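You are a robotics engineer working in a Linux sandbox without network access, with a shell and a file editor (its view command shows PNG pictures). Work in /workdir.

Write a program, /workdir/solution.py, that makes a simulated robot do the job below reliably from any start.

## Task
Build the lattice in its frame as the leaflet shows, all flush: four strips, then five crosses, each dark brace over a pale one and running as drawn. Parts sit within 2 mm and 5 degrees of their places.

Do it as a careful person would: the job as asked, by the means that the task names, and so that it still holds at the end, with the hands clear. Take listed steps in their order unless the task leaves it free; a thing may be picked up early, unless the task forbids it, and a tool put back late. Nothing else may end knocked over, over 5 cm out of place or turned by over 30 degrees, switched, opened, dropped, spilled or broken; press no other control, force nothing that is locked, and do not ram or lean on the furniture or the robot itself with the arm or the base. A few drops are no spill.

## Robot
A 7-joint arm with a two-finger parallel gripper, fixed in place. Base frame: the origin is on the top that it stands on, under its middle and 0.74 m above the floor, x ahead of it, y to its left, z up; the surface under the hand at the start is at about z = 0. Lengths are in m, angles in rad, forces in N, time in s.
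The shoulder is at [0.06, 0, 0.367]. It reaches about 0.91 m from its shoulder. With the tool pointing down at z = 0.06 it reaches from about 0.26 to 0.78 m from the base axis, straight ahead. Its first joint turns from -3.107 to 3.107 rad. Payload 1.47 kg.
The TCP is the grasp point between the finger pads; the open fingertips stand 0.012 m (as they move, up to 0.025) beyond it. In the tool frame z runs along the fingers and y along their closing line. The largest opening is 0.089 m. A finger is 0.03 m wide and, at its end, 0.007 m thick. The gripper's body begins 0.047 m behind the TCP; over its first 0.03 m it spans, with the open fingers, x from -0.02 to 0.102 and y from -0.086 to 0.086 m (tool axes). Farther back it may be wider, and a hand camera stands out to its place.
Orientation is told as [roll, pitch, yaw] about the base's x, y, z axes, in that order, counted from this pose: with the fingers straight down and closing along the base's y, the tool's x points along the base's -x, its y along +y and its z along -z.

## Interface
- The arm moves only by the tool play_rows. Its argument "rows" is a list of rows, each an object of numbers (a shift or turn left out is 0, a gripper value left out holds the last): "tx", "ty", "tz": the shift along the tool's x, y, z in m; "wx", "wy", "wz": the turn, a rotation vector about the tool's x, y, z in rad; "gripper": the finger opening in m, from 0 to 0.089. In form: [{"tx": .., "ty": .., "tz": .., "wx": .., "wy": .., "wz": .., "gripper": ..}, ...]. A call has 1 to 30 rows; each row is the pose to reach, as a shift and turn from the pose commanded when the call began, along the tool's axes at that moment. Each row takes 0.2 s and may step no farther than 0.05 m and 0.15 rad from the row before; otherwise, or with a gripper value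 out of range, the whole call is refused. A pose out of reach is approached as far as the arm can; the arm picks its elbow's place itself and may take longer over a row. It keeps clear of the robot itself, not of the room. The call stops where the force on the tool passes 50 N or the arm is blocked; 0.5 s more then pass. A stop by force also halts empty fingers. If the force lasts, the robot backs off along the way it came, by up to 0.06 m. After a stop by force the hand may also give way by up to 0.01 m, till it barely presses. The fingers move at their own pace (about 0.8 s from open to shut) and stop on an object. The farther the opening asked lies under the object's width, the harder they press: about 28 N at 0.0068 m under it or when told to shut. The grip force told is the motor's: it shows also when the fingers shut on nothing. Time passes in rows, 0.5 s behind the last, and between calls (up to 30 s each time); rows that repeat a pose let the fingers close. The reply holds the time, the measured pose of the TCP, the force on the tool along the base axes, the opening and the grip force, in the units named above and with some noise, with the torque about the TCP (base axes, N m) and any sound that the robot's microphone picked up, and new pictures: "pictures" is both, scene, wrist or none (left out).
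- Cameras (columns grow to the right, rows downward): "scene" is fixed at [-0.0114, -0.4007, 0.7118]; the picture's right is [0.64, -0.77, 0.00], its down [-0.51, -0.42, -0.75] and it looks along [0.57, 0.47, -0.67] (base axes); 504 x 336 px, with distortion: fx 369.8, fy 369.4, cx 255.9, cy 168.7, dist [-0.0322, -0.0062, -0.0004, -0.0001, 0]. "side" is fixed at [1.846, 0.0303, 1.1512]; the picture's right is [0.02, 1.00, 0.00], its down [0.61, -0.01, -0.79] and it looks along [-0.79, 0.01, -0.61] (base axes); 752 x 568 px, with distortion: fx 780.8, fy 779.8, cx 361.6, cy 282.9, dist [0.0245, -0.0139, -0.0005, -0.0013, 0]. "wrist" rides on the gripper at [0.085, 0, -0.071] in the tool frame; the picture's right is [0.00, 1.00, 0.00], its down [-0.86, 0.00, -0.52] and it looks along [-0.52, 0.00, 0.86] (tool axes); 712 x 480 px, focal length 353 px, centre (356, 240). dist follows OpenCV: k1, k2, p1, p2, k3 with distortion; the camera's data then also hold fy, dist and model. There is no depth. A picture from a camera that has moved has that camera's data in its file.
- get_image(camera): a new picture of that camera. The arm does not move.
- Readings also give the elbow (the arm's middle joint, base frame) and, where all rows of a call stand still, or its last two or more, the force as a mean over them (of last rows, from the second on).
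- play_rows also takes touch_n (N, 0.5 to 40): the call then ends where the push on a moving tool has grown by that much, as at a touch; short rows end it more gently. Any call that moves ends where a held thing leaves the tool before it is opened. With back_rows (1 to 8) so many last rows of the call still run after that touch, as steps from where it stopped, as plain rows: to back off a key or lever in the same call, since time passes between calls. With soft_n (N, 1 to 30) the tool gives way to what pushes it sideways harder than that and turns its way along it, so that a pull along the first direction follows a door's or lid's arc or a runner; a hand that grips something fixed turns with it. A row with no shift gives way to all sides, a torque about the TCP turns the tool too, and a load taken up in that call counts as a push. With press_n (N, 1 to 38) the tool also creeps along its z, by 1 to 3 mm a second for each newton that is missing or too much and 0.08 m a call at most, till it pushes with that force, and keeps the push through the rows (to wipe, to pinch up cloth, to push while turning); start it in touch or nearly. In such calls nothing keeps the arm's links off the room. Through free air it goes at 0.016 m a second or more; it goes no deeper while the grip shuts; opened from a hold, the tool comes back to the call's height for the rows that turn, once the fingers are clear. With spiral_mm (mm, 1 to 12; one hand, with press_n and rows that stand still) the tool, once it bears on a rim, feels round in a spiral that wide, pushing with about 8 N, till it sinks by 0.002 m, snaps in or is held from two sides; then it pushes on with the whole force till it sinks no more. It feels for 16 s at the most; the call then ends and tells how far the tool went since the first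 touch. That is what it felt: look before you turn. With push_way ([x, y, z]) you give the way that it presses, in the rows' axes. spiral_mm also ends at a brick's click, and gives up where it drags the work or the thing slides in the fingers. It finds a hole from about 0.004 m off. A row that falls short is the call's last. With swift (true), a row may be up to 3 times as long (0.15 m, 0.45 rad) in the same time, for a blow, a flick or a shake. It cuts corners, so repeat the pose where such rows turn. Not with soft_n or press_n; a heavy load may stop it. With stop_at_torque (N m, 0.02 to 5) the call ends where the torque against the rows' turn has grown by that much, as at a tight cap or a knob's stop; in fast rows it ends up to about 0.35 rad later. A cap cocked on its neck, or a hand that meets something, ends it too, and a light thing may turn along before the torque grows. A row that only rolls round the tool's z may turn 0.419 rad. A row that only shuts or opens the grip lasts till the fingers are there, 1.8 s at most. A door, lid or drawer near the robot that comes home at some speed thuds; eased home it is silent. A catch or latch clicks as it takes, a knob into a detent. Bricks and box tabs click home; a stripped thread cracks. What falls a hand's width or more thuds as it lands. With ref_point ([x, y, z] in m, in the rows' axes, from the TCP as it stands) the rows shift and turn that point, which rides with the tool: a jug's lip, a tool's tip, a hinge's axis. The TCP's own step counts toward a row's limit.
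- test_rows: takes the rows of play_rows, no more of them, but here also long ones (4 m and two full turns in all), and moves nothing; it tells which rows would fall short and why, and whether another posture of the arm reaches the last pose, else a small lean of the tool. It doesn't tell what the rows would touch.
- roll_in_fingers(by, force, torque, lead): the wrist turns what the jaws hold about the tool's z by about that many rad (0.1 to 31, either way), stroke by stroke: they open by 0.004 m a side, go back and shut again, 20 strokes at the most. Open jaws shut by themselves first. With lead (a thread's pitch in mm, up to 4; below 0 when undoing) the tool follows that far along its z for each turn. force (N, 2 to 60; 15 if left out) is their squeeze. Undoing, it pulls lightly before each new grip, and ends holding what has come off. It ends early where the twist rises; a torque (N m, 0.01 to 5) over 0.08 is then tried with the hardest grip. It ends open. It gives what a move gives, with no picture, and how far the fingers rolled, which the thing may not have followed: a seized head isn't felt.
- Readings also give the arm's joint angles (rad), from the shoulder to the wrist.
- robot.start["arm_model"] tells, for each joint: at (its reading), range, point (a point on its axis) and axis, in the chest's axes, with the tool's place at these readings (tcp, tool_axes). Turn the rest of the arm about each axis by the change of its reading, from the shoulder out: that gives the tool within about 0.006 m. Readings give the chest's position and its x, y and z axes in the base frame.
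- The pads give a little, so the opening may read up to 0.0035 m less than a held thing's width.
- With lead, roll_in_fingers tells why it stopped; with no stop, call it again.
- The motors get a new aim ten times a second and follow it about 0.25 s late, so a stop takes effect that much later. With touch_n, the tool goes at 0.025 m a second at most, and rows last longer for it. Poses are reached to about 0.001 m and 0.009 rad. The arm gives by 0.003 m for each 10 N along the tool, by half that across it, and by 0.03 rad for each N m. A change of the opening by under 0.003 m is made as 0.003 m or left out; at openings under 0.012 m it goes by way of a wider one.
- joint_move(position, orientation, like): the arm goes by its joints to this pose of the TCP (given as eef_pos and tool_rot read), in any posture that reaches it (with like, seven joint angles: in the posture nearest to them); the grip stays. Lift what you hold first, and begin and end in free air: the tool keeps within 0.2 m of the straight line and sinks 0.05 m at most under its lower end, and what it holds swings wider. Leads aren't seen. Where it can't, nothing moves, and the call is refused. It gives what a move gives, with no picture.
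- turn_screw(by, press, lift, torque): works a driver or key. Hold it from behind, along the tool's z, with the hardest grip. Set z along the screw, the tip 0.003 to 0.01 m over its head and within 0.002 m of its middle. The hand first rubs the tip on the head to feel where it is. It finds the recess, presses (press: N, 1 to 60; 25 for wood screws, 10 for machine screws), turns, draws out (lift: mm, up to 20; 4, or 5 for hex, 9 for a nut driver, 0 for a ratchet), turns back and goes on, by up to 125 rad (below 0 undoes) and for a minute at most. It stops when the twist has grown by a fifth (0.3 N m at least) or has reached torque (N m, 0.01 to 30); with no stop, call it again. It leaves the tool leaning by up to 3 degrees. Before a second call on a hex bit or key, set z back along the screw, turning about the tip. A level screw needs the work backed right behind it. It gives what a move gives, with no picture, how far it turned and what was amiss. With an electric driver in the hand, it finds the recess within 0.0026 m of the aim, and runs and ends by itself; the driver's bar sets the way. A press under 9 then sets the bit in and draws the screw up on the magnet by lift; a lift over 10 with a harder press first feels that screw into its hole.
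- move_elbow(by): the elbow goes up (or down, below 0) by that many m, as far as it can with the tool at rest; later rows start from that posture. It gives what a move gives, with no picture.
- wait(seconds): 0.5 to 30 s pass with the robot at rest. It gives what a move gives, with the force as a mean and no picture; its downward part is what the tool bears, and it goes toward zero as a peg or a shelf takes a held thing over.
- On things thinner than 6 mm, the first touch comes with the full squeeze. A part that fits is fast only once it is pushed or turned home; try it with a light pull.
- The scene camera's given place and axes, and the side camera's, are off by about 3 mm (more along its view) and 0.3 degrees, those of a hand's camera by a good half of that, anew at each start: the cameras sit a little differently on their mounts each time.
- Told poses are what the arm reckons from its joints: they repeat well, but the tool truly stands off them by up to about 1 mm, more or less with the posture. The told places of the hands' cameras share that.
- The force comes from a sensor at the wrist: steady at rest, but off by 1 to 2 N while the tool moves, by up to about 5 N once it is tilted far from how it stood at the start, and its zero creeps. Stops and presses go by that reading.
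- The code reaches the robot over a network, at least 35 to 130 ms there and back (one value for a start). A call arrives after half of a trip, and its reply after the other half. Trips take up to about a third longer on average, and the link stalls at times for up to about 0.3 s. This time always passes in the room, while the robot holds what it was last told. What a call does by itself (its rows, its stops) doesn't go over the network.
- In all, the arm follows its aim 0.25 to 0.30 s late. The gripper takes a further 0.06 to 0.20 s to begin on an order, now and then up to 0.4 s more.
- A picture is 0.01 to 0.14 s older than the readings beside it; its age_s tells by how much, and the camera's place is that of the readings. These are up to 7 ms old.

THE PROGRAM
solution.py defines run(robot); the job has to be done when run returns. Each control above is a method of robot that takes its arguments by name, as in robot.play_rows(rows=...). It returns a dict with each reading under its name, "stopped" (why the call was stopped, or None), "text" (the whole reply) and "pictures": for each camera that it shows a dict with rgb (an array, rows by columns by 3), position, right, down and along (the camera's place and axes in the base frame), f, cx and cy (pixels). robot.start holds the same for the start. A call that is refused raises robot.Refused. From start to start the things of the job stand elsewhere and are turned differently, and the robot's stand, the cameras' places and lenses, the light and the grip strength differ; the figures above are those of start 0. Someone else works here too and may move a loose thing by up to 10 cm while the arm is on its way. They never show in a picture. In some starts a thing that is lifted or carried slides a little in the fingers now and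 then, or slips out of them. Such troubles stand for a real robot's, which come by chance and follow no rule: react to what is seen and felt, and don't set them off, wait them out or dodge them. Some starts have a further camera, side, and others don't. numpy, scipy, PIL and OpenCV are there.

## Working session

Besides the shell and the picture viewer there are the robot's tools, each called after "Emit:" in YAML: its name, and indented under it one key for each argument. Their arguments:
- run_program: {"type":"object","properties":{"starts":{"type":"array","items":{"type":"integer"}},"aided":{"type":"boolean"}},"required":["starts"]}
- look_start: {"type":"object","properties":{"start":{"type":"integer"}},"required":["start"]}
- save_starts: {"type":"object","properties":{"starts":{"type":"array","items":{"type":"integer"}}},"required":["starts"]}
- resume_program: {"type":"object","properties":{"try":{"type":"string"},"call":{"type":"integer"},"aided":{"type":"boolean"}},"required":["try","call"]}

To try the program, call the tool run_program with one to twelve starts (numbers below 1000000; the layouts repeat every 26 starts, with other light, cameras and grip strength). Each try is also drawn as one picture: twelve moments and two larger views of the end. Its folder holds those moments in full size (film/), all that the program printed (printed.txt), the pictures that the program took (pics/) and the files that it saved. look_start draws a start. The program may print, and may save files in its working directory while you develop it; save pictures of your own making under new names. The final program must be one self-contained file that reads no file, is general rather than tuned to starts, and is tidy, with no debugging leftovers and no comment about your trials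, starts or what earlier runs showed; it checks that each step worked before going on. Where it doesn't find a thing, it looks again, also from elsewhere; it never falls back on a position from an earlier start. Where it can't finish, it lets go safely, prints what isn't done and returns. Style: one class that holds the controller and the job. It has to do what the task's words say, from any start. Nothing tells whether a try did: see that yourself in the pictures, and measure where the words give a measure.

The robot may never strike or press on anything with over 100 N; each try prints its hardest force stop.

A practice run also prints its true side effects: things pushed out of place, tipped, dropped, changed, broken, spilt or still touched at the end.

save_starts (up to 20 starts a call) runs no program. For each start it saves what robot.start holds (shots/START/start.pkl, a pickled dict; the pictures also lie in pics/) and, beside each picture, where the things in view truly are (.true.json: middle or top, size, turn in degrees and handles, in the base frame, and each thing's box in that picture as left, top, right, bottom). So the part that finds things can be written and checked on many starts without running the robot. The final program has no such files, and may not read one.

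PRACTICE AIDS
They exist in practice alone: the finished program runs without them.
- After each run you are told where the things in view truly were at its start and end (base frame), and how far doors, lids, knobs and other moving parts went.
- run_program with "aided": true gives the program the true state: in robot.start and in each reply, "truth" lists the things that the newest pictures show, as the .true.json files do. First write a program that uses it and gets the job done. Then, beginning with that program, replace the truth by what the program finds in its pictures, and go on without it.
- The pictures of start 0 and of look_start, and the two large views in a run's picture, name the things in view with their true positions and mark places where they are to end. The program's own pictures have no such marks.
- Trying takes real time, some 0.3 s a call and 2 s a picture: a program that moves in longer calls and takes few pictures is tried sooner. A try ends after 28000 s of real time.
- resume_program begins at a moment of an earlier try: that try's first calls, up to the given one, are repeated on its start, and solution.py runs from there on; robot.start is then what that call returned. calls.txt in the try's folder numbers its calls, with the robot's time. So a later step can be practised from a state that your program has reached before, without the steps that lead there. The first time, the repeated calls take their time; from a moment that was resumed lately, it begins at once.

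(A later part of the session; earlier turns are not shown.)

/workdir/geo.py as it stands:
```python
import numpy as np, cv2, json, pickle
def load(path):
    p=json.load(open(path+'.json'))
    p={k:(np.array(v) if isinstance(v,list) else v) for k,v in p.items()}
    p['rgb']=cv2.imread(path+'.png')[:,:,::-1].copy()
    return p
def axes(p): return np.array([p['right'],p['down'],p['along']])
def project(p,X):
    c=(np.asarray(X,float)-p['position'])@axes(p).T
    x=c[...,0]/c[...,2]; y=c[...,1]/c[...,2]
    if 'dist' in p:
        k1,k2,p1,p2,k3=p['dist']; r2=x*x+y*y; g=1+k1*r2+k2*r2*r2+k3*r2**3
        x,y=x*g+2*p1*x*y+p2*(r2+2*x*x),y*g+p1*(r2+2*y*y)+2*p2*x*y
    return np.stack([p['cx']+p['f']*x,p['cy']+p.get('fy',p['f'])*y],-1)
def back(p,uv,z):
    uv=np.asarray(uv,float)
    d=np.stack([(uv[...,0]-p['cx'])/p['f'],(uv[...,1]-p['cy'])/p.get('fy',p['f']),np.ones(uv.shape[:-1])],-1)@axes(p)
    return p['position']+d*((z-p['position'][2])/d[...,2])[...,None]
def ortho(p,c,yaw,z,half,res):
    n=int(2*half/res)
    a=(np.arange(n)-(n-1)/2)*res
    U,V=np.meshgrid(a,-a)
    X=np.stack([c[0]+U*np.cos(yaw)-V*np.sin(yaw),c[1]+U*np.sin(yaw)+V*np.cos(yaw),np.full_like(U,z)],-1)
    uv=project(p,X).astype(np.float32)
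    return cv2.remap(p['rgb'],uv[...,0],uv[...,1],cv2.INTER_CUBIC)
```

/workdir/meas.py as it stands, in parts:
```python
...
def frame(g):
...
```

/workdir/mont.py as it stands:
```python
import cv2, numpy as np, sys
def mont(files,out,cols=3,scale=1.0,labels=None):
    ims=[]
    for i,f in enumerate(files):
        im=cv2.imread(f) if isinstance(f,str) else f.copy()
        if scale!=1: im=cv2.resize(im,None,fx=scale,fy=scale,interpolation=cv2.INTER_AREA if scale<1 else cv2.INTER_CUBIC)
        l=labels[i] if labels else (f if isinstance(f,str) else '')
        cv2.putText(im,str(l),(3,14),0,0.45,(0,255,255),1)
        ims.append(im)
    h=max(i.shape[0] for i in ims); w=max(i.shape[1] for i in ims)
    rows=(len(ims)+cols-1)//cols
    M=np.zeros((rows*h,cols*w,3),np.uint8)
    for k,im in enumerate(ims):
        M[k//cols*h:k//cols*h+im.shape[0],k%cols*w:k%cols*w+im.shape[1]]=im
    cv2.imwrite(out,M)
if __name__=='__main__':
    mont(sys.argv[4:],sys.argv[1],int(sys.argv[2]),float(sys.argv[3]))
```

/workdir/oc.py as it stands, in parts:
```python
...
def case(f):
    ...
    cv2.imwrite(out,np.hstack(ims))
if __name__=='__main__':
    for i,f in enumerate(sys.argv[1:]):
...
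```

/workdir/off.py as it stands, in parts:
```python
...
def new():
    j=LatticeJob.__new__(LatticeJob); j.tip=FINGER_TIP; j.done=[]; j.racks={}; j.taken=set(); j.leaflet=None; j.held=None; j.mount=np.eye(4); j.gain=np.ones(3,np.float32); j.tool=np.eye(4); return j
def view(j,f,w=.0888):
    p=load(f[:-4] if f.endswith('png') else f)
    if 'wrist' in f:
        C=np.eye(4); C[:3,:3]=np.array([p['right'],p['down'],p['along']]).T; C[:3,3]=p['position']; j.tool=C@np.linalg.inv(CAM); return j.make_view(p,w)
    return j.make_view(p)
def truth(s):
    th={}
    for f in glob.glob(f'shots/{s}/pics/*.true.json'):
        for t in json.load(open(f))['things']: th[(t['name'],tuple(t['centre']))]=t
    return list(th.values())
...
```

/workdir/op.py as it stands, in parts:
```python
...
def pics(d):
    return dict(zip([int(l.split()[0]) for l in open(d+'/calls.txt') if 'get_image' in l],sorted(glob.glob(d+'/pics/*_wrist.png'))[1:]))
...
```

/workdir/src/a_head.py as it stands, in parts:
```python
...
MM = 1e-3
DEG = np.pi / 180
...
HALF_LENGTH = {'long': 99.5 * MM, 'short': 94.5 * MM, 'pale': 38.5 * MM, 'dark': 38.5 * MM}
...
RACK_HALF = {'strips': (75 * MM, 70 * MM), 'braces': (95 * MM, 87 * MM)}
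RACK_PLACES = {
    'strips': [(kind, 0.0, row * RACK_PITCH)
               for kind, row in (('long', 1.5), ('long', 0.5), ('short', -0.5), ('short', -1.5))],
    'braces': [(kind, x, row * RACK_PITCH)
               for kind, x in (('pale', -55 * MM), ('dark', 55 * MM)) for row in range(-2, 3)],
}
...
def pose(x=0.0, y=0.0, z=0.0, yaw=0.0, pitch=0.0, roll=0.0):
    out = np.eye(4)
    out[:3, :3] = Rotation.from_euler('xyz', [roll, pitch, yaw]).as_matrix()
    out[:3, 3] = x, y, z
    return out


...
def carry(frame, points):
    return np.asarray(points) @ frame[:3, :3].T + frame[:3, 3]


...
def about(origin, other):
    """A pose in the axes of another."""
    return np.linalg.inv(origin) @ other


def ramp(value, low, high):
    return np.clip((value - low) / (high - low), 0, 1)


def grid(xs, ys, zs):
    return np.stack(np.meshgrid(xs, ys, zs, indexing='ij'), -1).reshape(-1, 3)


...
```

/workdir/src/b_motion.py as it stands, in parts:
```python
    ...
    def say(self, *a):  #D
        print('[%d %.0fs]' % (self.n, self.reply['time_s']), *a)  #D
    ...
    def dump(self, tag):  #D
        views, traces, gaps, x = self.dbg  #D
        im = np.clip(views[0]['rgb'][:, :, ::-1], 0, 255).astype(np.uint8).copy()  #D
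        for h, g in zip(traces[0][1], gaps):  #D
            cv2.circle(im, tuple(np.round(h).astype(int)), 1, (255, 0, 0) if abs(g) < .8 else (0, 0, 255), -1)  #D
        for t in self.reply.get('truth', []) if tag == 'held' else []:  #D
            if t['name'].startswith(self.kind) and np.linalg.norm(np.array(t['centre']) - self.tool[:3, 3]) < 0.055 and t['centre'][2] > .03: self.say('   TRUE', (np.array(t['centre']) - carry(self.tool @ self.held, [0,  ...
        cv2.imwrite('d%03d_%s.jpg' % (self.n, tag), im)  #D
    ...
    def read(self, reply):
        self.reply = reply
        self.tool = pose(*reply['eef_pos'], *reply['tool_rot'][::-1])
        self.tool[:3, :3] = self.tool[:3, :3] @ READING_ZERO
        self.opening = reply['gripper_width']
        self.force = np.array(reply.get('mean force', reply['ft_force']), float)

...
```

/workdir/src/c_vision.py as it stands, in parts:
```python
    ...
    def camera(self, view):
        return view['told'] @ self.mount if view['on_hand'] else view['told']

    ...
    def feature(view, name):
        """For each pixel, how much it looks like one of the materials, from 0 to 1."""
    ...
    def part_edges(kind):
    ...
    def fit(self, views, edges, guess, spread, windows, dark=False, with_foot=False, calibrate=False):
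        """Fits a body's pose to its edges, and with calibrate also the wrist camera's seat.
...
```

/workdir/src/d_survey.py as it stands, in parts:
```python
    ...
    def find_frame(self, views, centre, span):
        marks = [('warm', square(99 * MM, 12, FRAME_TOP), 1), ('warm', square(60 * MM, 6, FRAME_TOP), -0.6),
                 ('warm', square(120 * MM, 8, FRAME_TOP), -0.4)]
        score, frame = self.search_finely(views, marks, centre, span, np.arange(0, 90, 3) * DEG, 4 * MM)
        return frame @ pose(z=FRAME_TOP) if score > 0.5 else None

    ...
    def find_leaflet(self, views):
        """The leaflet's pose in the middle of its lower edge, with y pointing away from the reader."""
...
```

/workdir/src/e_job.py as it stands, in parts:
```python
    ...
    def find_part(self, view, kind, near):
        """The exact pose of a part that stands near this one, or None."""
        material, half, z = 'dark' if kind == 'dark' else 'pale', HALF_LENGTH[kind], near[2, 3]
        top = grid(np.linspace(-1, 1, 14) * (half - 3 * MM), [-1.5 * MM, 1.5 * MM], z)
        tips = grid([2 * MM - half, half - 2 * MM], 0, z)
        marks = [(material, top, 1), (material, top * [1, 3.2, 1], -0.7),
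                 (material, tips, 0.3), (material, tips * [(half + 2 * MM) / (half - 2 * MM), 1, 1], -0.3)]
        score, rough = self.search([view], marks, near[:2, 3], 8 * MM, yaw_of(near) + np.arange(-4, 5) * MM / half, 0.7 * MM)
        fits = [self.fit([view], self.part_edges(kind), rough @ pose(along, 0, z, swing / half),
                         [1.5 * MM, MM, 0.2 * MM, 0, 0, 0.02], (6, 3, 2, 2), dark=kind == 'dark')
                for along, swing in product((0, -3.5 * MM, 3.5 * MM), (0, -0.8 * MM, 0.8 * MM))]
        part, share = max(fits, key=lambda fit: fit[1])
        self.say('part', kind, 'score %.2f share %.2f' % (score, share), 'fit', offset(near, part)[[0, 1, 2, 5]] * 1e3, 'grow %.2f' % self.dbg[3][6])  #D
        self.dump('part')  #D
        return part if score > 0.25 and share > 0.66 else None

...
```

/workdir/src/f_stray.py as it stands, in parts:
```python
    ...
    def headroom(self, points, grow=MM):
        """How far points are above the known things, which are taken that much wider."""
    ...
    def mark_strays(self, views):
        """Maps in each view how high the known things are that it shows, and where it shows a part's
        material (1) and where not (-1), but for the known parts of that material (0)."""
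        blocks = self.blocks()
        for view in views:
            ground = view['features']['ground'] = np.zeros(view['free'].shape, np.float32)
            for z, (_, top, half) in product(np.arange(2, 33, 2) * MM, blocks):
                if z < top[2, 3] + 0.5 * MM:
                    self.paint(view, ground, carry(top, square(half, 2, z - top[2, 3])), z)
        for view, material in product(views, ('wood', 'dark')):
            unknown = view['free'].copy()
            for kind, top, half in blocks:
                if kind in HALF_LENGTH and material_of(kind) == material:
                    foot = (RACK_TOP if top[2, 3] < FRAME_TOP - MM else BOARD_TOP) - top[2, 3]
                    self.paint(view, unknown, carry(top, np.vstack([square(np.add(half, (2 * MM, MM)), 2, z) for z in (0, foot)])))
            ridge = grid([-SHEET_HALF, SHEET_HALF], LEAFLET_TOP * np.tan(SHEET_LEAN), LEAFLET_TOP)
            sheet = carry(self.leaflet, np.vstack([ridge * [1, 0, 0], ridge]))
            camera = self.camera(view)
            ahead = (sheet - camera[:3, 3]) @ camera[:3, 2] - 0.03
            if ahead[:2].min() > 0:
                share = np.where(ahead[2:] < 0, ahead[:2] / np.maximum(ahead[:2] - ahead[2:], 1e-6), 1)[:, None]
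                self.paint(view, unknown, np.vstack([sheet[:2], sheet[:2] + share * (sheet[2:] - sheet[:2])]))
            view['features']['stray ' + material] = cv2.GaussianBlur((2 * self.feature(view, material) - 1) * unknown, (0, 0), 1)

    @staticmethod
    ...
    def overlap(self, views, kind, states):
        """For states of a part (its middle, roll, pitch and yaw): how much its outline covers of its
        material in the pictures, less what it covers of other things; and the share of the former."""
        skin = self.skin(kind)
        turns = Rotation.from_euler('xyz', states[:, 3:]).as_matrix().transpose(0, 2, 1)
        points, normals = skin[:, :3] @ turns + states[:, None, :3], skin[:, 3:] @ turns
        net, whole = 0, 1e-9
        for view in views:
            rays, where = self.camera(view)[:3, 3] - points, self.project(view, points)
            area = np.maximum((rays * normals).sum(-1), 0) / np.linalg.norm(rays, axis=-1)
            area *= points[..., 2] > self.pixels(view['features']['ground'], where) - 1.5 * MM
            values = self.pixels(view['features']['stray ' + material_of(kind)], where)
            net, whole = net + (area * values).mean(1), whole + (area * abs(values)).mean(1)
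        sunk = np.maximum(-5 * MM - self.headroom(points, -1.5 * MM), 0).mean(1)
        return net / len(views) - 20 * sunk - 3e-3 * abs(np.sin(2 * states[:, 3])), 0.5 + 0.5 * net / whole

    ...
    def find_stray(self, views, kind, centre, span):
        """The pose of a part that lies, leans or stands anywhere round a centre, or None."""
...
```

```bash
cd /workdir && cat > lay.py <<'E'
from off import *
import pickle,io,contextlib
from multiprocessing import Pool
def one(s):
    fs=glob.glob(f'shots/{s}/pics/*.png')
    if not fs: return None
    j=new(); j.jaw=np.eye(4)
    vs=[view(j,f) for f in fs]
    with contextlib.redirect_stdout(io.StringIO()):
        j.frame=j.find_frame([v for v,f in zip(vs,fs) if 'side' not in f],(.3,0),.7)
        T=truth(s)
        for name,kinds in (('strips',('long','short')),('braces',('pale','dark'))):
            ps=[t for t in T if t['name'].startswith(kinds)]
            best=None
            if not ps: continue
            for flip in (0,np.pi):
              for pl in RACK_PLACES[name]:
                if not ps[0]['name'].startswith(pl[0]): continue
                R=pose(*ps[0]['centre'][:2],0,ps[0]['yaw']*DEG+flip)@pose(-pl[1],-pl[2])
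                e=sum(min(np.linalg.norm(carry(R,[*q[1:],0])[:2]-t['centre'][:2]) for q in RACK_PLACES[name] if t['name'].startswith(q[0])) for t in ps)
                if best is None or e<best[0]: best=(e,R,len(ps))
            j.racks[name]=best[1]
        lf=[t for t in T if t['name']=='leaflet']
        if lf:
            c=[pose(*lf[0]['centre'][:2],0,lf[0]['yaw']*DEG+k*np.pi/2)@pose(y=-.0965) for k in range(4)]
            j.leaflet=max(c,key=lambda L:L[:2,1]@(np.array(lf[0]['centre'][:2])-j.frame[:2,3]))
        else: j.leaflet=j.find_leaflet(vs)
    return dict(frame=j.frame,racks=j.racks,leaflet=j.leaflet)
if __name__=='__main__':
    R=dict(enumerate(Pool(2).map(one,range(26))))
    pickle.dump(R,open('v/layouts.pkl','wb'))
    import matplotlib; matplotlib.use('Agg')
    import matplotlib.pyplot as P
    fig,ax=P.subplots(4,6,figsize=(20,13)); i=0
    for s,L in R.items():
        if L is None: continue
        a=ax.flat[i]; i+=1; a.set_title(s); a.set_aspect(1); a.set_xlim(.6,-.6); a.set_ylim(-.2,.95)
        def box(T,h,c):
            q=carry(T,[[h[0],h[1],0],[-h[0],h[1],0],[-h[0],-h[1],0],[h[0],-h[1],0],[h[0],h[1],0]]); a.plot(q[:,1],q[:,0],c)
        box(L['frame'],(.128,.128),'r')
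        for n,r in L['racks'].items(): box(r,RACK_HALF[n],'g' if n=='strips' else 'b')
        if L['leaflet'] is not None: box(L['leaflet']@pose(y=.0965),(.21,.0965),'k')
        box(pose(.005,.04),(.135,.17),'y')
    P.tight_layout(); P.savefig('v/lay.png',dpi=70)
E
python3 lay.py
```

```text
Traceback (most recent call last):
  File "/workdir/lay.py", line 32, in <module>
    import matplotlib; matplotlib.use('Agg')
    ^^^^^^^^^^^^^^^^^
ModuleNotFoundError: No module named 'matplotlib'
```

```bash
cd /workdir && python3 - <<'E'
s=open('lay.py').read()
s=s[:s.index('    import matplotlib')]
open('lay.py','w').write(s)
from off import *
import pickle
R=pickle.load(open('v/layouts.pkl','rb')); ims=[]
for s,L in R.items():
    if L is None: continue
    im=np.full((290,300,3),255,np.uint8)
    def box(T,h,c):
        q=carry(T,[[h[0],h[1],0],[-h[0],h[1],0],[-h[0],-h[1],0],[h[0],-h[1],0]]); cv2.polylines(im,[np.int32(np.c_[150-q[:,1]*250,240-q[:,0]*250])],True,c,1,cv2.LINE_AA)
    box(L['frame'],(.128,.128),(0,0,255))
    for n,r in L['racks'].items(): box(r,RACK_HALF[n],(0,160,0) if n=='strips' else (255,0,0))
    if L['leaflet'] is not None: box(L['leaflet']@pose(y=.0965),(.21,.0965),(0,0,0))
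    box(pose(.005,.04),(.135,.17),(0,200,200)); cv2.putText(im,str(s),(5,20),0,.6,(0,0,0))
    ims.append(cv2.copyMakeBorder(im,1,1,1,1,0))
cv2.imwrite('v/lay.png',np.vstack([np.hstack(ims[k:k+6]) for k in range(0,24,6)]))
E
```

```text
(no output)
```

View /workdir/v/lay.png

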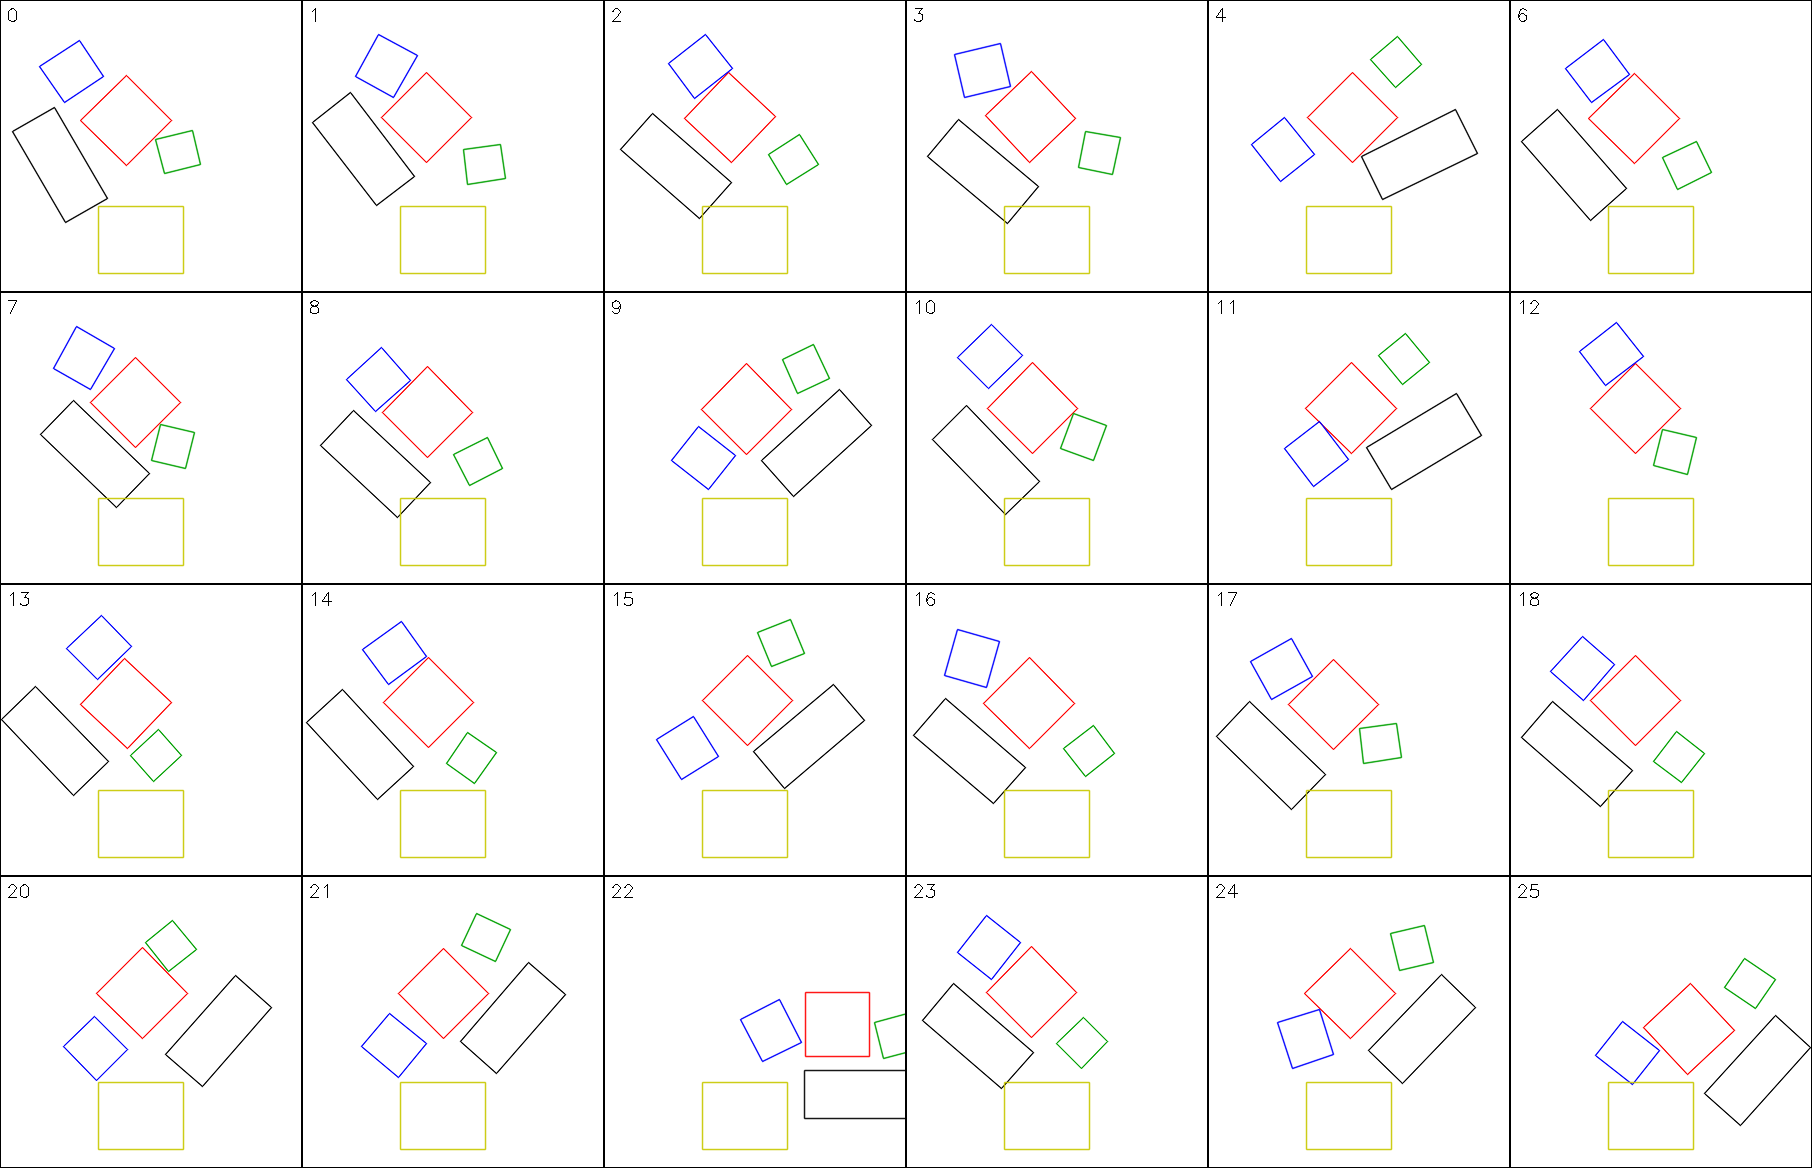

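```bash
cd /workdir && python3 oc.py runs/023_start2/case561.pkl runs/023_start2/case506.pkl && python3 - <<'E'
import cv2,numpy as np
a=[cv2.imread(f'v/case{i}.png') for i in (0,1)]
cv2.imwrite('v/a.png',cv2.resize(np.vstack(a),None,fx=.75,fy=.75,interpolation=cv2.INTER_AREA))
E
```

```text
   stray dark [612.79 -22.94   0.24] [-90.08   0.29  45.8 ] scores [31.92 31.91 29.99 30.01] share 0.98 before -37.40
runs/023_start2/case561.pkl 0.6s True [(array([612., -23.,   3.]), -135.0, 90, [0.0, 0.006])]
   stray dark [645.11 291.66  15.72] [ 75.38   0.57 151.23] scores [31.35 31.35 28.55 28.54] share 0.97 before -37.91
runs/023_start2/case506.pkl 0.6s True [(array([645., 292.,  17.]), 151.0, 90, [0.014, 0.02])]
```

View /workdir/v/a.png

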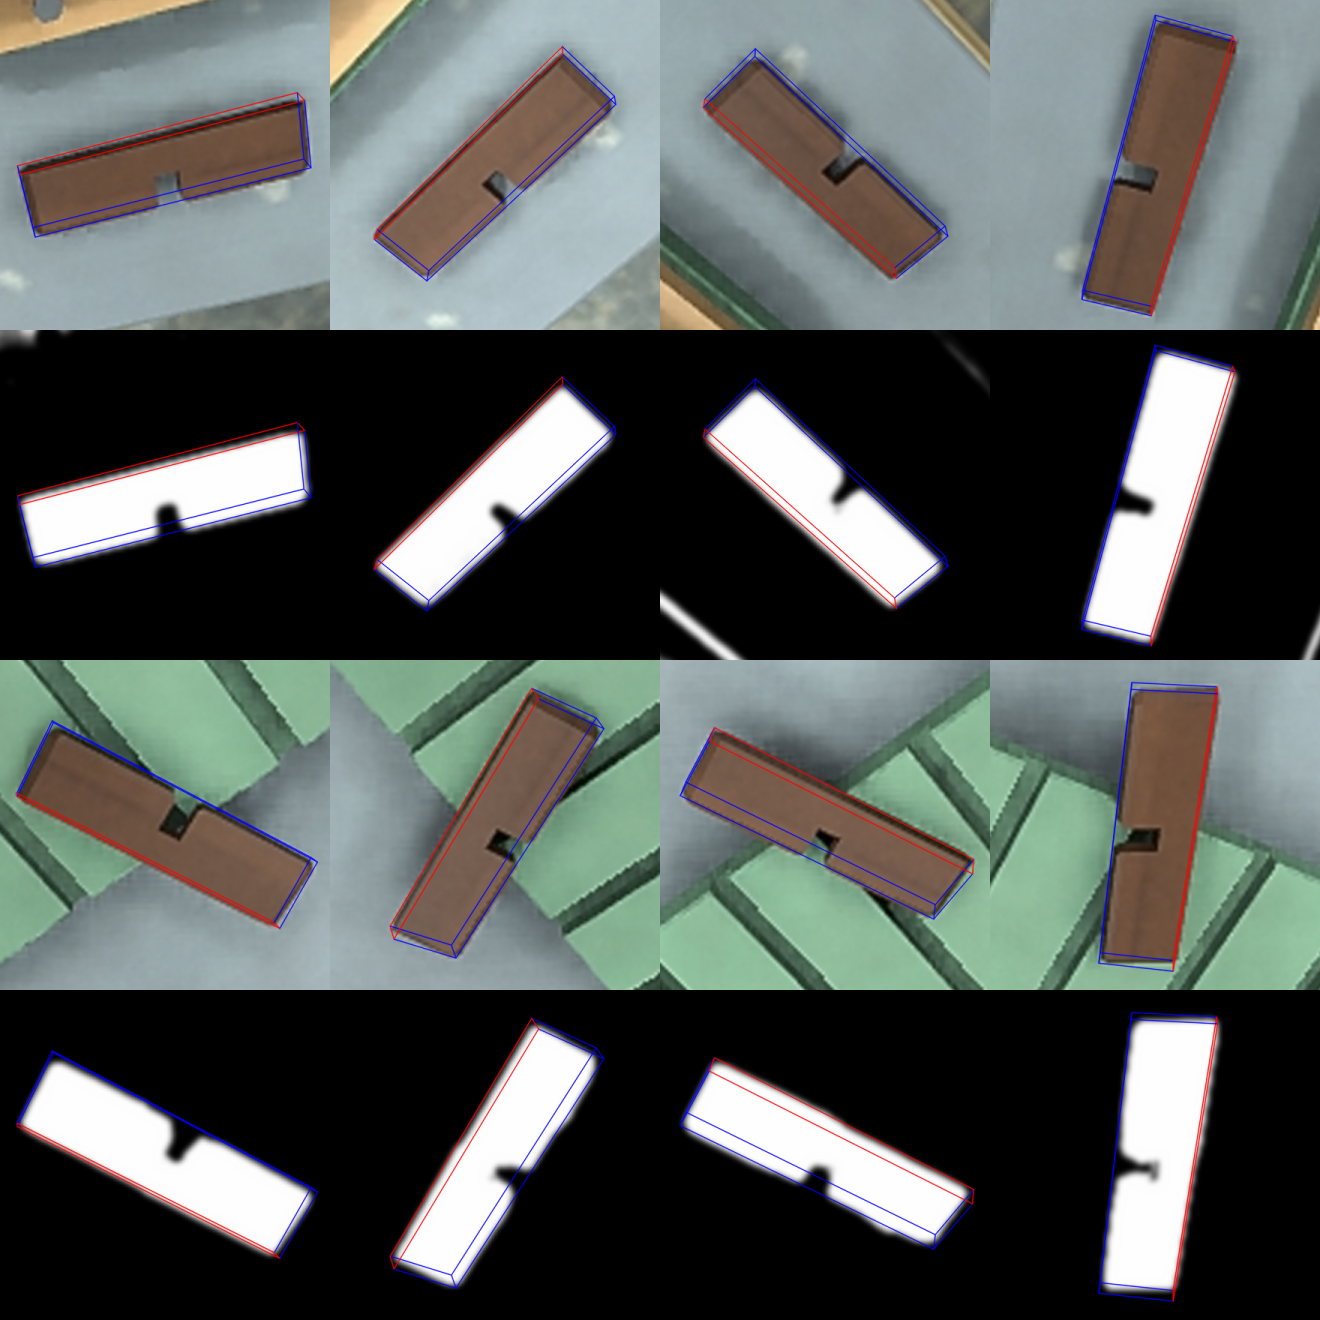

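```bash
cd /workdir && cat > oa.py <<'E'
"""offline: all stray cases, errors"""
from oc import *
import io,contextlib
from multiprocessing import Pool
def one(f):
    j=case(f); j.first_views=[dict(v) for v in j.views[:1]]
    j.first_views[0]['features']={'ground':np.zeros((480,712),np.float32),'stray wood':-np.ones((480,712),np.float32),'stray dark':-np.ones((480,712),np.float32)}
    if not j.true: return None
    t=min(j.true,key=lambda t:np.linalg.norm(np.array(t['centre'])-j.c['centre']))
    if np.linalg.norm((np.array(t['centre'])-j.c['centre'])[:2])>.12: return None
    with contextlib.redirect_stdout(io.StringIO()) as o: p=j.find_stray(j.views,j.kind,j.c['centre'],.15)
    if p is None: return (f,j.kind,t['tilt'],None,o.getvalue())
    e=(carry(p,[0,0,-.01])-t['centre'])*1e3
    return f,j.kind,t['tilt'],np.r_[e,np.degrees(np.arccos(p[2,2]))-t['tilt']],np.round(t['centre'],3)
if __name__=='__main__':
    fs=sorted(glob.glob('runs/*/case*.pkl'))
    fs=[f for f in fs if not('023_start13' in f and int(f[-7:-4])>650) and not('023_start2/' in f and 600<int(f[-7:-4]))]
    if len(sys.argv)>1: fs=[f for f in fs if any(a in f for a in sys.argv[1:])]
    R=[r for r in Pool(2).map(one,fs) if r]
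    for k in HALF_LENGTH:
        for name,sel in (('up',lambda t:t<20),('lying',lambda t:t>=20)):
            E=np.array([r[3] for r in R if r[1]==k and r[3] is not None and sel(r[2]) and abs(r[3][3])<60])
            if len(E): print(k,name,len(E),'mean',E.mean(0),'sd',E.std(0))
    for r in R:
        if r[3] is None or abs(r[3][:3]).max()>2.3 or abs(r[3][3])>8: print(r)
E
ls runs/*/case*.pkl | wc -l; time python3 oa.py
python3 - <<'E'
s=open('/workdir/src/f_stray.py').read()
s=s.replace("""            view['features']['stray ' + material] = cv2.GaussianBlur((2 * self.feature(view, material) - 1) * unknown, (0, 0), 1)
""","""            marks = np.maximum(2 * self.feature(view, material) - 1, -ramp(view['rgb'][..., 1], 30, 50) if material == 'dark' else -1)
            view['features']['stray ' + material] = cv2.GaussianBlur(marks * unknown, (0, 0), 1)
""")
s=s.replace("""        sunk = np.maximum(-5 * MM - self.headroom(points, -1.5 * MM), 0).mean(1)
""","""        slot = 5 * MM * np.cos(states[:, 3:4]) ** 8
        sunk = np.maximum(-slot - self.headroom(points, -1.5 * MM), 0).mean(1)
""")
open('/workdir/src/f_stray.py','w').write(s)
E
time python3 oa.py
```

```text
135
long up 6 mean [ 0.1  -0.43  0.57  0.7 ] sd [0.49 0.45 0.45 0.67]
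long lying 10 mean [ 0.32 -0.39 -0.96 -1.5 ] sd [0.69 0.33 0.43 3.79]
short up 8 mean [0.13 0.03 0.76 1.07] sd [0.69 0.81 0.45 0.71]
short lying 4 mean [ 0.38 -0.54 -0.37  1.42] sd [0.33 0.16 0.45 1.42]
pale up 6 mean [-0.68 -0.15  0.74  1.08] sd [1.15 0.46 0.42 0.4 ]
pale lying 13 mean [-0.35  0.12 -0.35 -0.96] sd [0.3  0.35 0.33 3.56]
dark up 9 mean [ 0.37 -0.66  0.54  0.64] sd [0.51 1.07 0.67 1.  ]
dark lying 15 mean [ 0.39 -0.22 -2.6  -1.75] sd [0.52 0.26 0.5  5.44]
('runs/018_start3/case260.pkl', 'pale', 90, array([ -0.83,   0.77,   0.26, -11.55]), array([0.6 , 0.22, 0.  ]))
('runs/023_start10/case050.pkl', 'long', 103, array([ 1.48, -0.27, -1.85, -9.52]), array([ 0.42, -0.  ,  0.03]))
('runs/023_start13/case515.pkl', 'dark', 90, array([ 0.08, -0.31, -2.55,  0.24]), array([0.4 , 0.1 , 0.04]))
('runs/023_start2/case1005.pkl', 'dark', 90, array([ 0.96, -0.18, -2.88,  1.63]), array([ 0.6 , -0.02,  0.  ]))
('runs/023_start2/case1019.pkl', 'dark', 90, array([ 0.64, -0.17, -2.85,  1.74]), array([0.65, 0.04, 0.  ]))
('runs/023_start2/case1034.pkl', 'dark', 90, array([ 1.12, -0.03, -2.94,  0.91]), array([ 0.6 , -0.02,  0.  ]))
('runs/023_start2/case1049.pkl', 'dark', 90, array([ 0.83, -0.82, -2.92,  0.93]), array([ 0.56, -0.07,  0.  ]))
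('runs/023_start2/case1063.pkl', 'dark', 90, array([ 0.22, -0.46, -2.74,  2.22]), array([ 0.62, -0.02,  0.  ]))
('runs/023_start2/case1077.pkl', 'dark', 90, array([ 0.25,  0.01, -2.84,  0.23]), array([0.66, 0.  , 0.  ]))
('runs/023_start2/case498.pkl', 'dark', 90, array([ 0.44,  0.26, -2.59, -7.98]), array([0.65, 0.29, 0.02]))
('runs/023_start2/case506.pkl', 'dark', 90, array([  0.11,  -0.34,  -1.28, -14.62]), array([0.65, 0.29, 0.02]))
('runs/023_start2/case522.pkl', 'dark', 90, array([  0.49,  -0.35,  -1.59, -14.08]), array([0.64, 0.29, 0.02]))
('runs/023_start2/case548.pkl', 'dark', 90, array([ 0.34, -0.55, -3.19, -0.04]), array([ 0.54, -0.04,  0.  ]))
('runs/023_start2/case561.pkl', 'dark', 90, array([ 0.79,  0.06, -2.76,  0.08]), array([ 0.61, -0.02,  0.  ]))
('runs/023_start2/case575.pkl', 'dark', 90, array([ 0.19, -0.32, -2.91,  1.  ]), array([ 0.56, -0.08,  0.  ]))
('runs/023_start2/case590.pkl', 'dark', 90, array([ 0.59, -0.1 , -2.63,  1.23]), array([ 0.61, -0.03,  0.  ]))
('runs/023_start9/case456.pkl', 'dark', 90, array([-1.19, -0.  , -2.32,  0.23]), array([0.36, 0.16, 0.02]))
long up 6 mean [ 0.16 -0.31  0.56  0.61] sd [0.55 0.37 0.42 0.53]
long lying 10 mean [ 0.3  -0.46 -0.22 -0.99] sd [0.61 0.48 0.63 2.28]
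short up 8 mean [0.15 0.05 0.74 1.05] sd [0.65 0.83 0.4  0.67]
short lying 4 mean [ 0.31 -0.55 -0.06  0.04] sd [0.38 0.19 0.51 0.57]
pale up 6 mean [-0.75 -0.11  0.75  1.01] sd [1.07 0.44 0.42 0.42]
pale lying 13 mean [-0.43  0.09  0.12 -0.21] sd [0.32 0.33 0.08 0.8 ]
dark up 9 mean [ 0.46 -0.65  0.38  0.92] sd [0.67 1.23 0.67 1.08]
dark lying 15 mean [ 0.33 -0.09 -0.32 -2.71] sd [0.5  0.33 0.58 4.74]
('runs/023_start13/case515.pkl', 'dark', 90, array([  0.13,  -0.4 ,  -2.34, -10.05]), array([0.4 , 0.1 , 0.04]))
('runs/023_start13/case632.pkl', 'dark', 3, array([ 1.12, -2.45,  1.1 , -0.46]), array([0.58, 0.1 , 0.02]))
('runs/023_start2/case506.pkl', 'dark', 90, array([ -0.03,  -0.33,  -0.6 , -12.81]), array([0.65, 0.29, 0.02]))
('runs/023_start2/case522.pkl', 'dark', 90, array([  0.29,  -0.23,  -0.77, -12.92]), array([0.64, 0.29, 0.02]))
real	0m28.784s
user	0m53.188s
sys	0m2.655s

real	0m28.320s
user	0m53.148s
sys	0m1.569s
```

```bash
cd /workdir && sed -i 's/- 3e-3 \* abs(np.sin(2 \* states/- 0.01 * abs(np.sin(2 * states/' src/f_stray.py && python3 oa.py | tail -8; grep -h "part dark" runs/023_start9/log.txt; python3 - <<'E'
import cv2,numpy as np,glob
fs=sorted(glob.glob('runs/023_start9/d*_part.jpg'))[-4:]
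print(fs)
from op import pics
P=pics('runs/023_start9')
ims=[]
for f in fs:
    n=int(f.split('/')[-1][1:4])
    ims.append(np.vstack([cv2.resize(cv2.imread(g)[130:400,270:440],None,fx=2,fy=2,interpolation=cv2.INTER_CUBIC) for g in (f,P[n])]))
cv2.imwrite('v/a.png',np.hstack(ims))
E
```

```text
pale up 6 mean [-0.6  -0.01  0.82  0.69] sd [1.13 0.5  0.41 0.47]
pale lying 13 mean [-0.47  0.05  0.12 -0.  ] sd [0.33 0.3  0.1  0.45]
dark up 9 mean [ 0.42 -0.67  0.39  0.1 ] sd [0.62 1.17 0.56 1.26]
dark lying 15 mean [ 0.32 -0.06 -0.3  -0.04] sd [0.5  0.38 0.66 0.64]
('runs/023_start10/case042.pkl', 'long', 103, array([ 1.22, -0.65, -1.42, -9.29]), array([ 0.42, -0.  ,  0.03]))
('runs/023_start10/case050.pkl', 'long', 103, array([  1.4 ,  -0.27,  -1.61, -12.81]), array([ 0.42, -0.  ,  0.03]))
('runs/023_start13/case515.pkl', 'dark', 90, array([ 0.15, -0.22, -2.63, -0.02]), array([0.4 , 0.1 , 0.04]))
('runs/023_start13/case632.pkl', 'dark', 3, array([ 1.17, -2.3 ,  0.91, -0.82]), array([0.58, 0.1 , 0.02]))
[331 611s] part dark score 0.92 share 0.82 fit [ 0.83 -0.28 -0.13 -3.09] grow 0.73
[354 652s] part dark score 0.85 share 0.84 fit [ 5.1   0.19  0.04 -5.77] grow 0.82
[387 714s] part dark score 1.24 share 1.00 fit [-0.09  0.33 -0.01 -0.94] grow 0.06
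[412 757s] part dark score 1.25 share 0.88 fit [ 0.83  0.03 -0.14 -6.4 ] grow 0.63
[440 803s] part dark score 1.28 share 0.84 fit [ 5.19 -0.1   0.04 -7.49] grow 0.78
['runs/023_start9/d354_part.jpg', 'runs/023_start9/d387_part.jpg', 'runs/023_start9/d412_part.jpg', 'runs/023_start9/d440_part.jpg']
```

View /workdir/v/a.png

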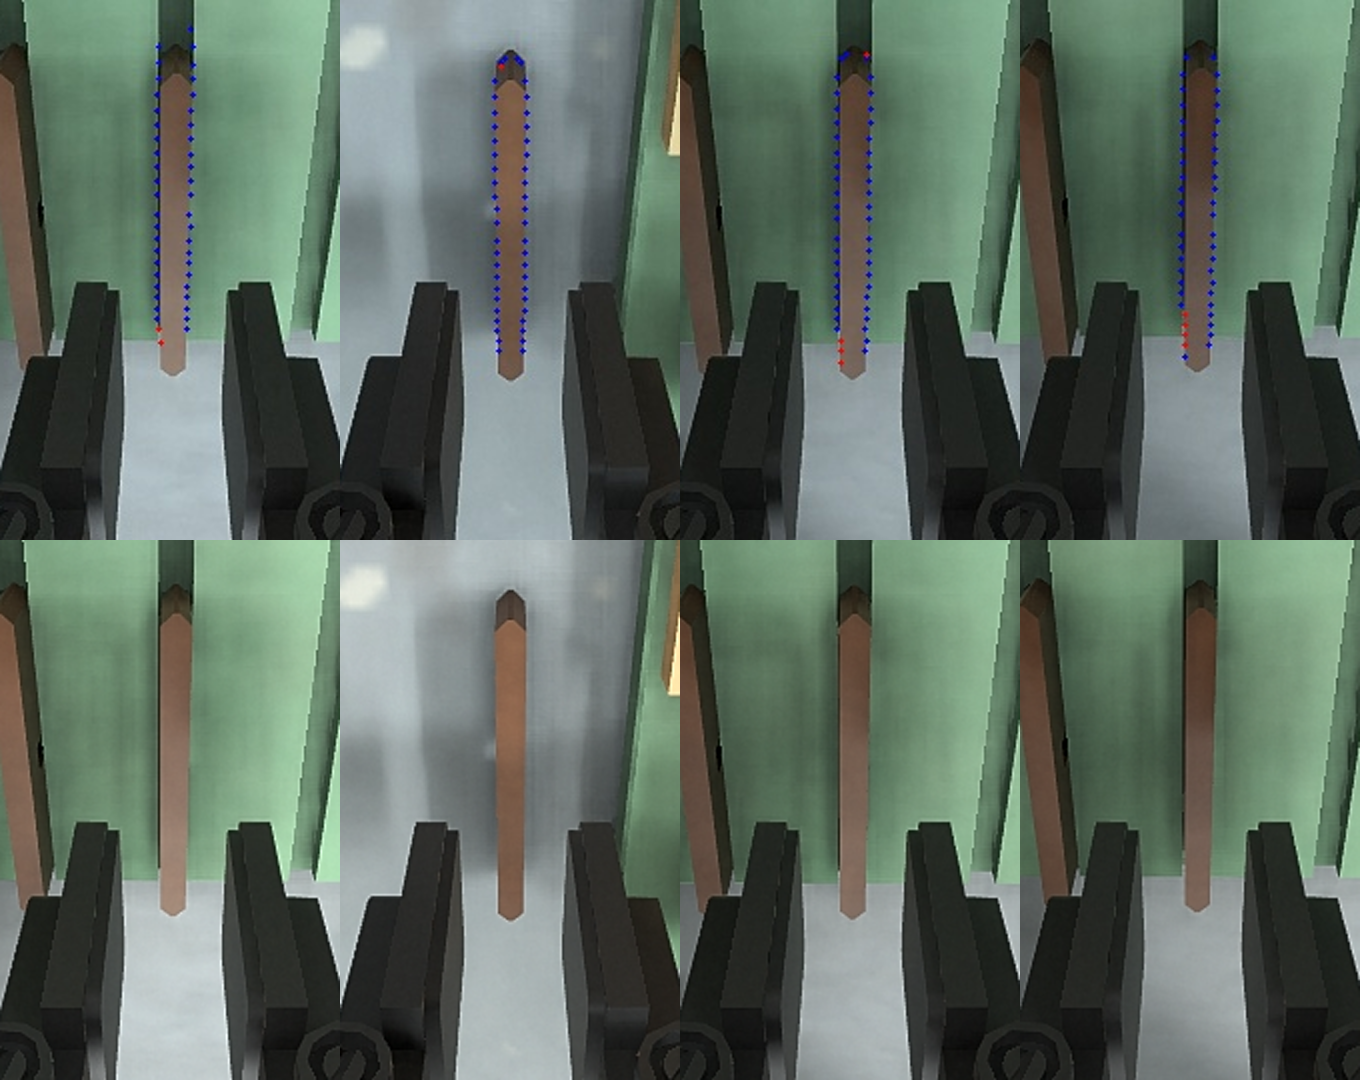

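```bash
cd /workdir && time python3 op.py | cut -c1-200; python3 - <<'E'
s=open('/workdir/src/e_job.py').read()
s=s.replace("""        tips = grid([2 * MM - half, half - 2 * MM], 0, z)
        marks = [(material, top, 1), (material, top * [1, 3.2, 1], -0.7),
                 (material, tips, 0.3), (material, tips * [(half + 2 * MM) / (half - 2 * MM), 1, 1], -0.3)]
""","""        far = -np.sign(about(near, self.camera(view))[0, 3])
        ends = np.array([far] if kind == 'dark' else [-1, 1])  # a dark brace's near end face looks like its top
        marks = [(material, top, 1), (material, top * [1, 3.2, 1], -0.7),
                 (material, grid(ends * (half - 1.5 * MM), 0, z), 0.3), (material, grid(ends * (half + MM), 0, z), -0.3)]
""")
s=s.replace("""rough @ pose(along, 0, z, swing / half),
                         [1.5 * MM, MM, 0.2 * MM, 0, 0, 0.02], (6, 3, 2, 2), dark=kind == 'dark')
                for along, swing in product((0, -3.5 * MM, 3.5 * MM), (0, -0.8 * MM, 0.8 * MM))]
""","""rough @ pose(z=z, yaw=swing / half),
                         [1.5 * MM, MM, 0.2 * MM, 0, 0, 0.02], (6, 3, 2, 2), dark=kind == 'dark')
                for swing in (0, -0.8 * MM, 0.8 * MM)]
""")
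open('/workdir/src/e_job.py','w').write(s)
E
time python3 op.py | cut -c1-200
```

```text
long 40 mean [ 0.15  0.07 -2.43] sd [0.6  0.57 5.98] share [0.93 0.96 0.98]
short 30 mean [ 0.25  0.08 -2.67] sd [0.75 0.76 6.35] share [0.04 1.   1.  ]
pale 324 mean [-0.07  0.35 -0.57] sd [0.65 0.54 6.33] share [0.92 0.98 1.  ]
dark 282 mean [-0.09  0.27 -0.06] sd [0.76 0.83 5.89] share [0.8  0.84 0.93]
('runs/011_start8', '83', 'short', 'faces', 1.0, array([-2.44,  0.21,  4.74]))
('runs/023_start9', '153', 'short', 'faces', 0.04, None)
('runs/023_start9', '354', 'dark', 'faces', 0.84, array([3.68, 2.01, 2.95]))
('runs/023_start9', '354', 'dark', 'faces', 0.84, array([3.67, 2.01, 3.03]))
('runs/023_start9', '354', 'dark', 'faces', 0.84, array([3.68, 2.01, 2.89]))
('runs/023_start9', '440', 'dark', 'faces', 0.84, array([3.27, 1.3 , 1.21]))
('runs/023_start9', '440', 'dark', 'faces', 0.84, array([3.27, 1.3 , 1.27]))
('runs/023_start9', '440', 'dark', 'faces', 0.84, array([3.31, 1.3 , 1.34]))
long 40 mean [ 0.16  0.07 -2.43] sd [0.61 0.57 5.98] share [0.93 0.96 0.98]
short 30 mean [ 0.25  0.08 -2.67] sd [0.74 0.76 6.35] share [0. 1. 1.]
pale 324 mean [-0.07  0.35 -0.56] sd [0.65 0.54 6.31] share [0.92 0.98 1.  ]
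dark 282 mean [-0.16  0.28 -0.15] sd [0.65 0.83 5.89] share [0.8  0.82 0.93]
('runs/011_start8', '83', 'short', 'faces', 1.0, array([-2.4 ,  0.21,  4.74]))
('runs/023_start9', '153', 'short', 'faces', 0.0, None)
('runs/023_start9', '354', 'dark', 'faces', 0.82, array([3.67, 2.01, 3.09]))
('runs/023_start9', '354', 'dark', 'faces', 0.84, array([3.67, 2.01, 2.98]))
real	1m49.996s
user	2m50.651s
sys	0m0.657s

real	0m37.861s
user	1m1.853s
sys	0m0.353s
```

```bash
cd /workdir && python3 - <<'E'
s=open('/workdir/src/e_job.py').read()
a=s.index("        fits = [self.fit([view], self.part_edges(kind), rough"); b=s.index("        self.say('part', kind")
s=s[:a]+"""        edges, dark = self.part_edges(kind), kind == 'dark'
        fits = [self.fit([view], edges, rough @ pose(along, 0, z, swing / half), [1.5 * MM, MM, 0.2 * MM, 0, 0, 0.02], (6, 3, 2, 2), dark)
                for along, swing in product((0, -3.5 * MM, 3.5 * MM), (0, -0.8 * MM, 0.8 * MM))]
        tips = edges[abs(edges[:, 3]) > 0.5]
        part, share = max(fits, key=lambda fit: fit[1] + 0.5 * self.fit([view], tips, fit[0], np.zeros(6), (2,), dark)[1])
"""+s[b:]
open('/workdir/src/e_job.py','w').write(s)
E
time python3 op.py | cut -c1-200; grep -n -B6 -A6 "^\[153 " runs/023_start9/log.txt | cut -c1-200
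```

```text
long 40 mean [ 0.1   0.07 -2.43] sd [0.6  0.57 5.98] share [0.93 0.96 0.98]
short 30 mean [ 0.25  0.08 -2.67] sd [0.74 0.76 6.35] share [0.04 1.   1.  ]
pale 324 mean [-0.07  0.35 -0.56] sd [0.65 0.54 6.32] share [0.92 0.98 1.  ]
dark 282 mean [-0.22  0.28 -0.17] sd [0.55 0.83 5.86] share [0.79 0.82 0.93]
('runs/011_start8', '83', 'short', 'faces', 1.0, array([-2.4 ,  0.21,  4.74]))
('runs/023_start9', '153', 'short', 'faces', 0.04, None)
81-Trouble with a short strip: it slipped out of the fingers.
82-rack strips 0.97 [ 0.66 -0.21] -65.2
83-[150 284s]    truly [ 645. -201.   24.] -151.0 0 [0.014, 0.034]
84-   stray short [ 644.28 -199.82   24.45] [ 1.14 -0.17 28.68] scores [15.74 15.73 15.34 15.34] share 0.99 before -10.67
85-[150 284s]    standing share 1.00 [ 644.67 -199.91   33.93] ends -0.0
86-[150 284s] GRASP short faces lean 0 q7 -0.8 margin 0.081
87:[153 292s] part short score 1.08 share 1.00 fit [-0.1   0.18  0.18 -0.43] grow 0.17
88-[156 298s] grip 0.006 27.2 err [-0.01 -0.04  0.21 -2.   -2.    0.94]
89-[160 304s] frame share 0.92 [-0.08  0.03 -0.15 -0.04 -0.17  0.22]
90-[160 304s]    TRUE [ 0.59 -0.86 -0.2 ] 0 [0.087, 0.107]
91-[160 304s] held share 0.97 [ 0.04 -0.   -0.02 -0.    0.69 -2.73] grow 0.14 w 0.006
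92-[164 310s]    settled 2 [-0.18  0.09] [-0.31 -0.03  0.28]
93-[165 312s]    [-1.95 -3.  ] [-1.73 -0.32 -2.16] [-0.06  3.45] F [ 0.27 -0.1  -0.15]
real	2m18.263s
user	3m36.097s
sys	0m0.550s
```

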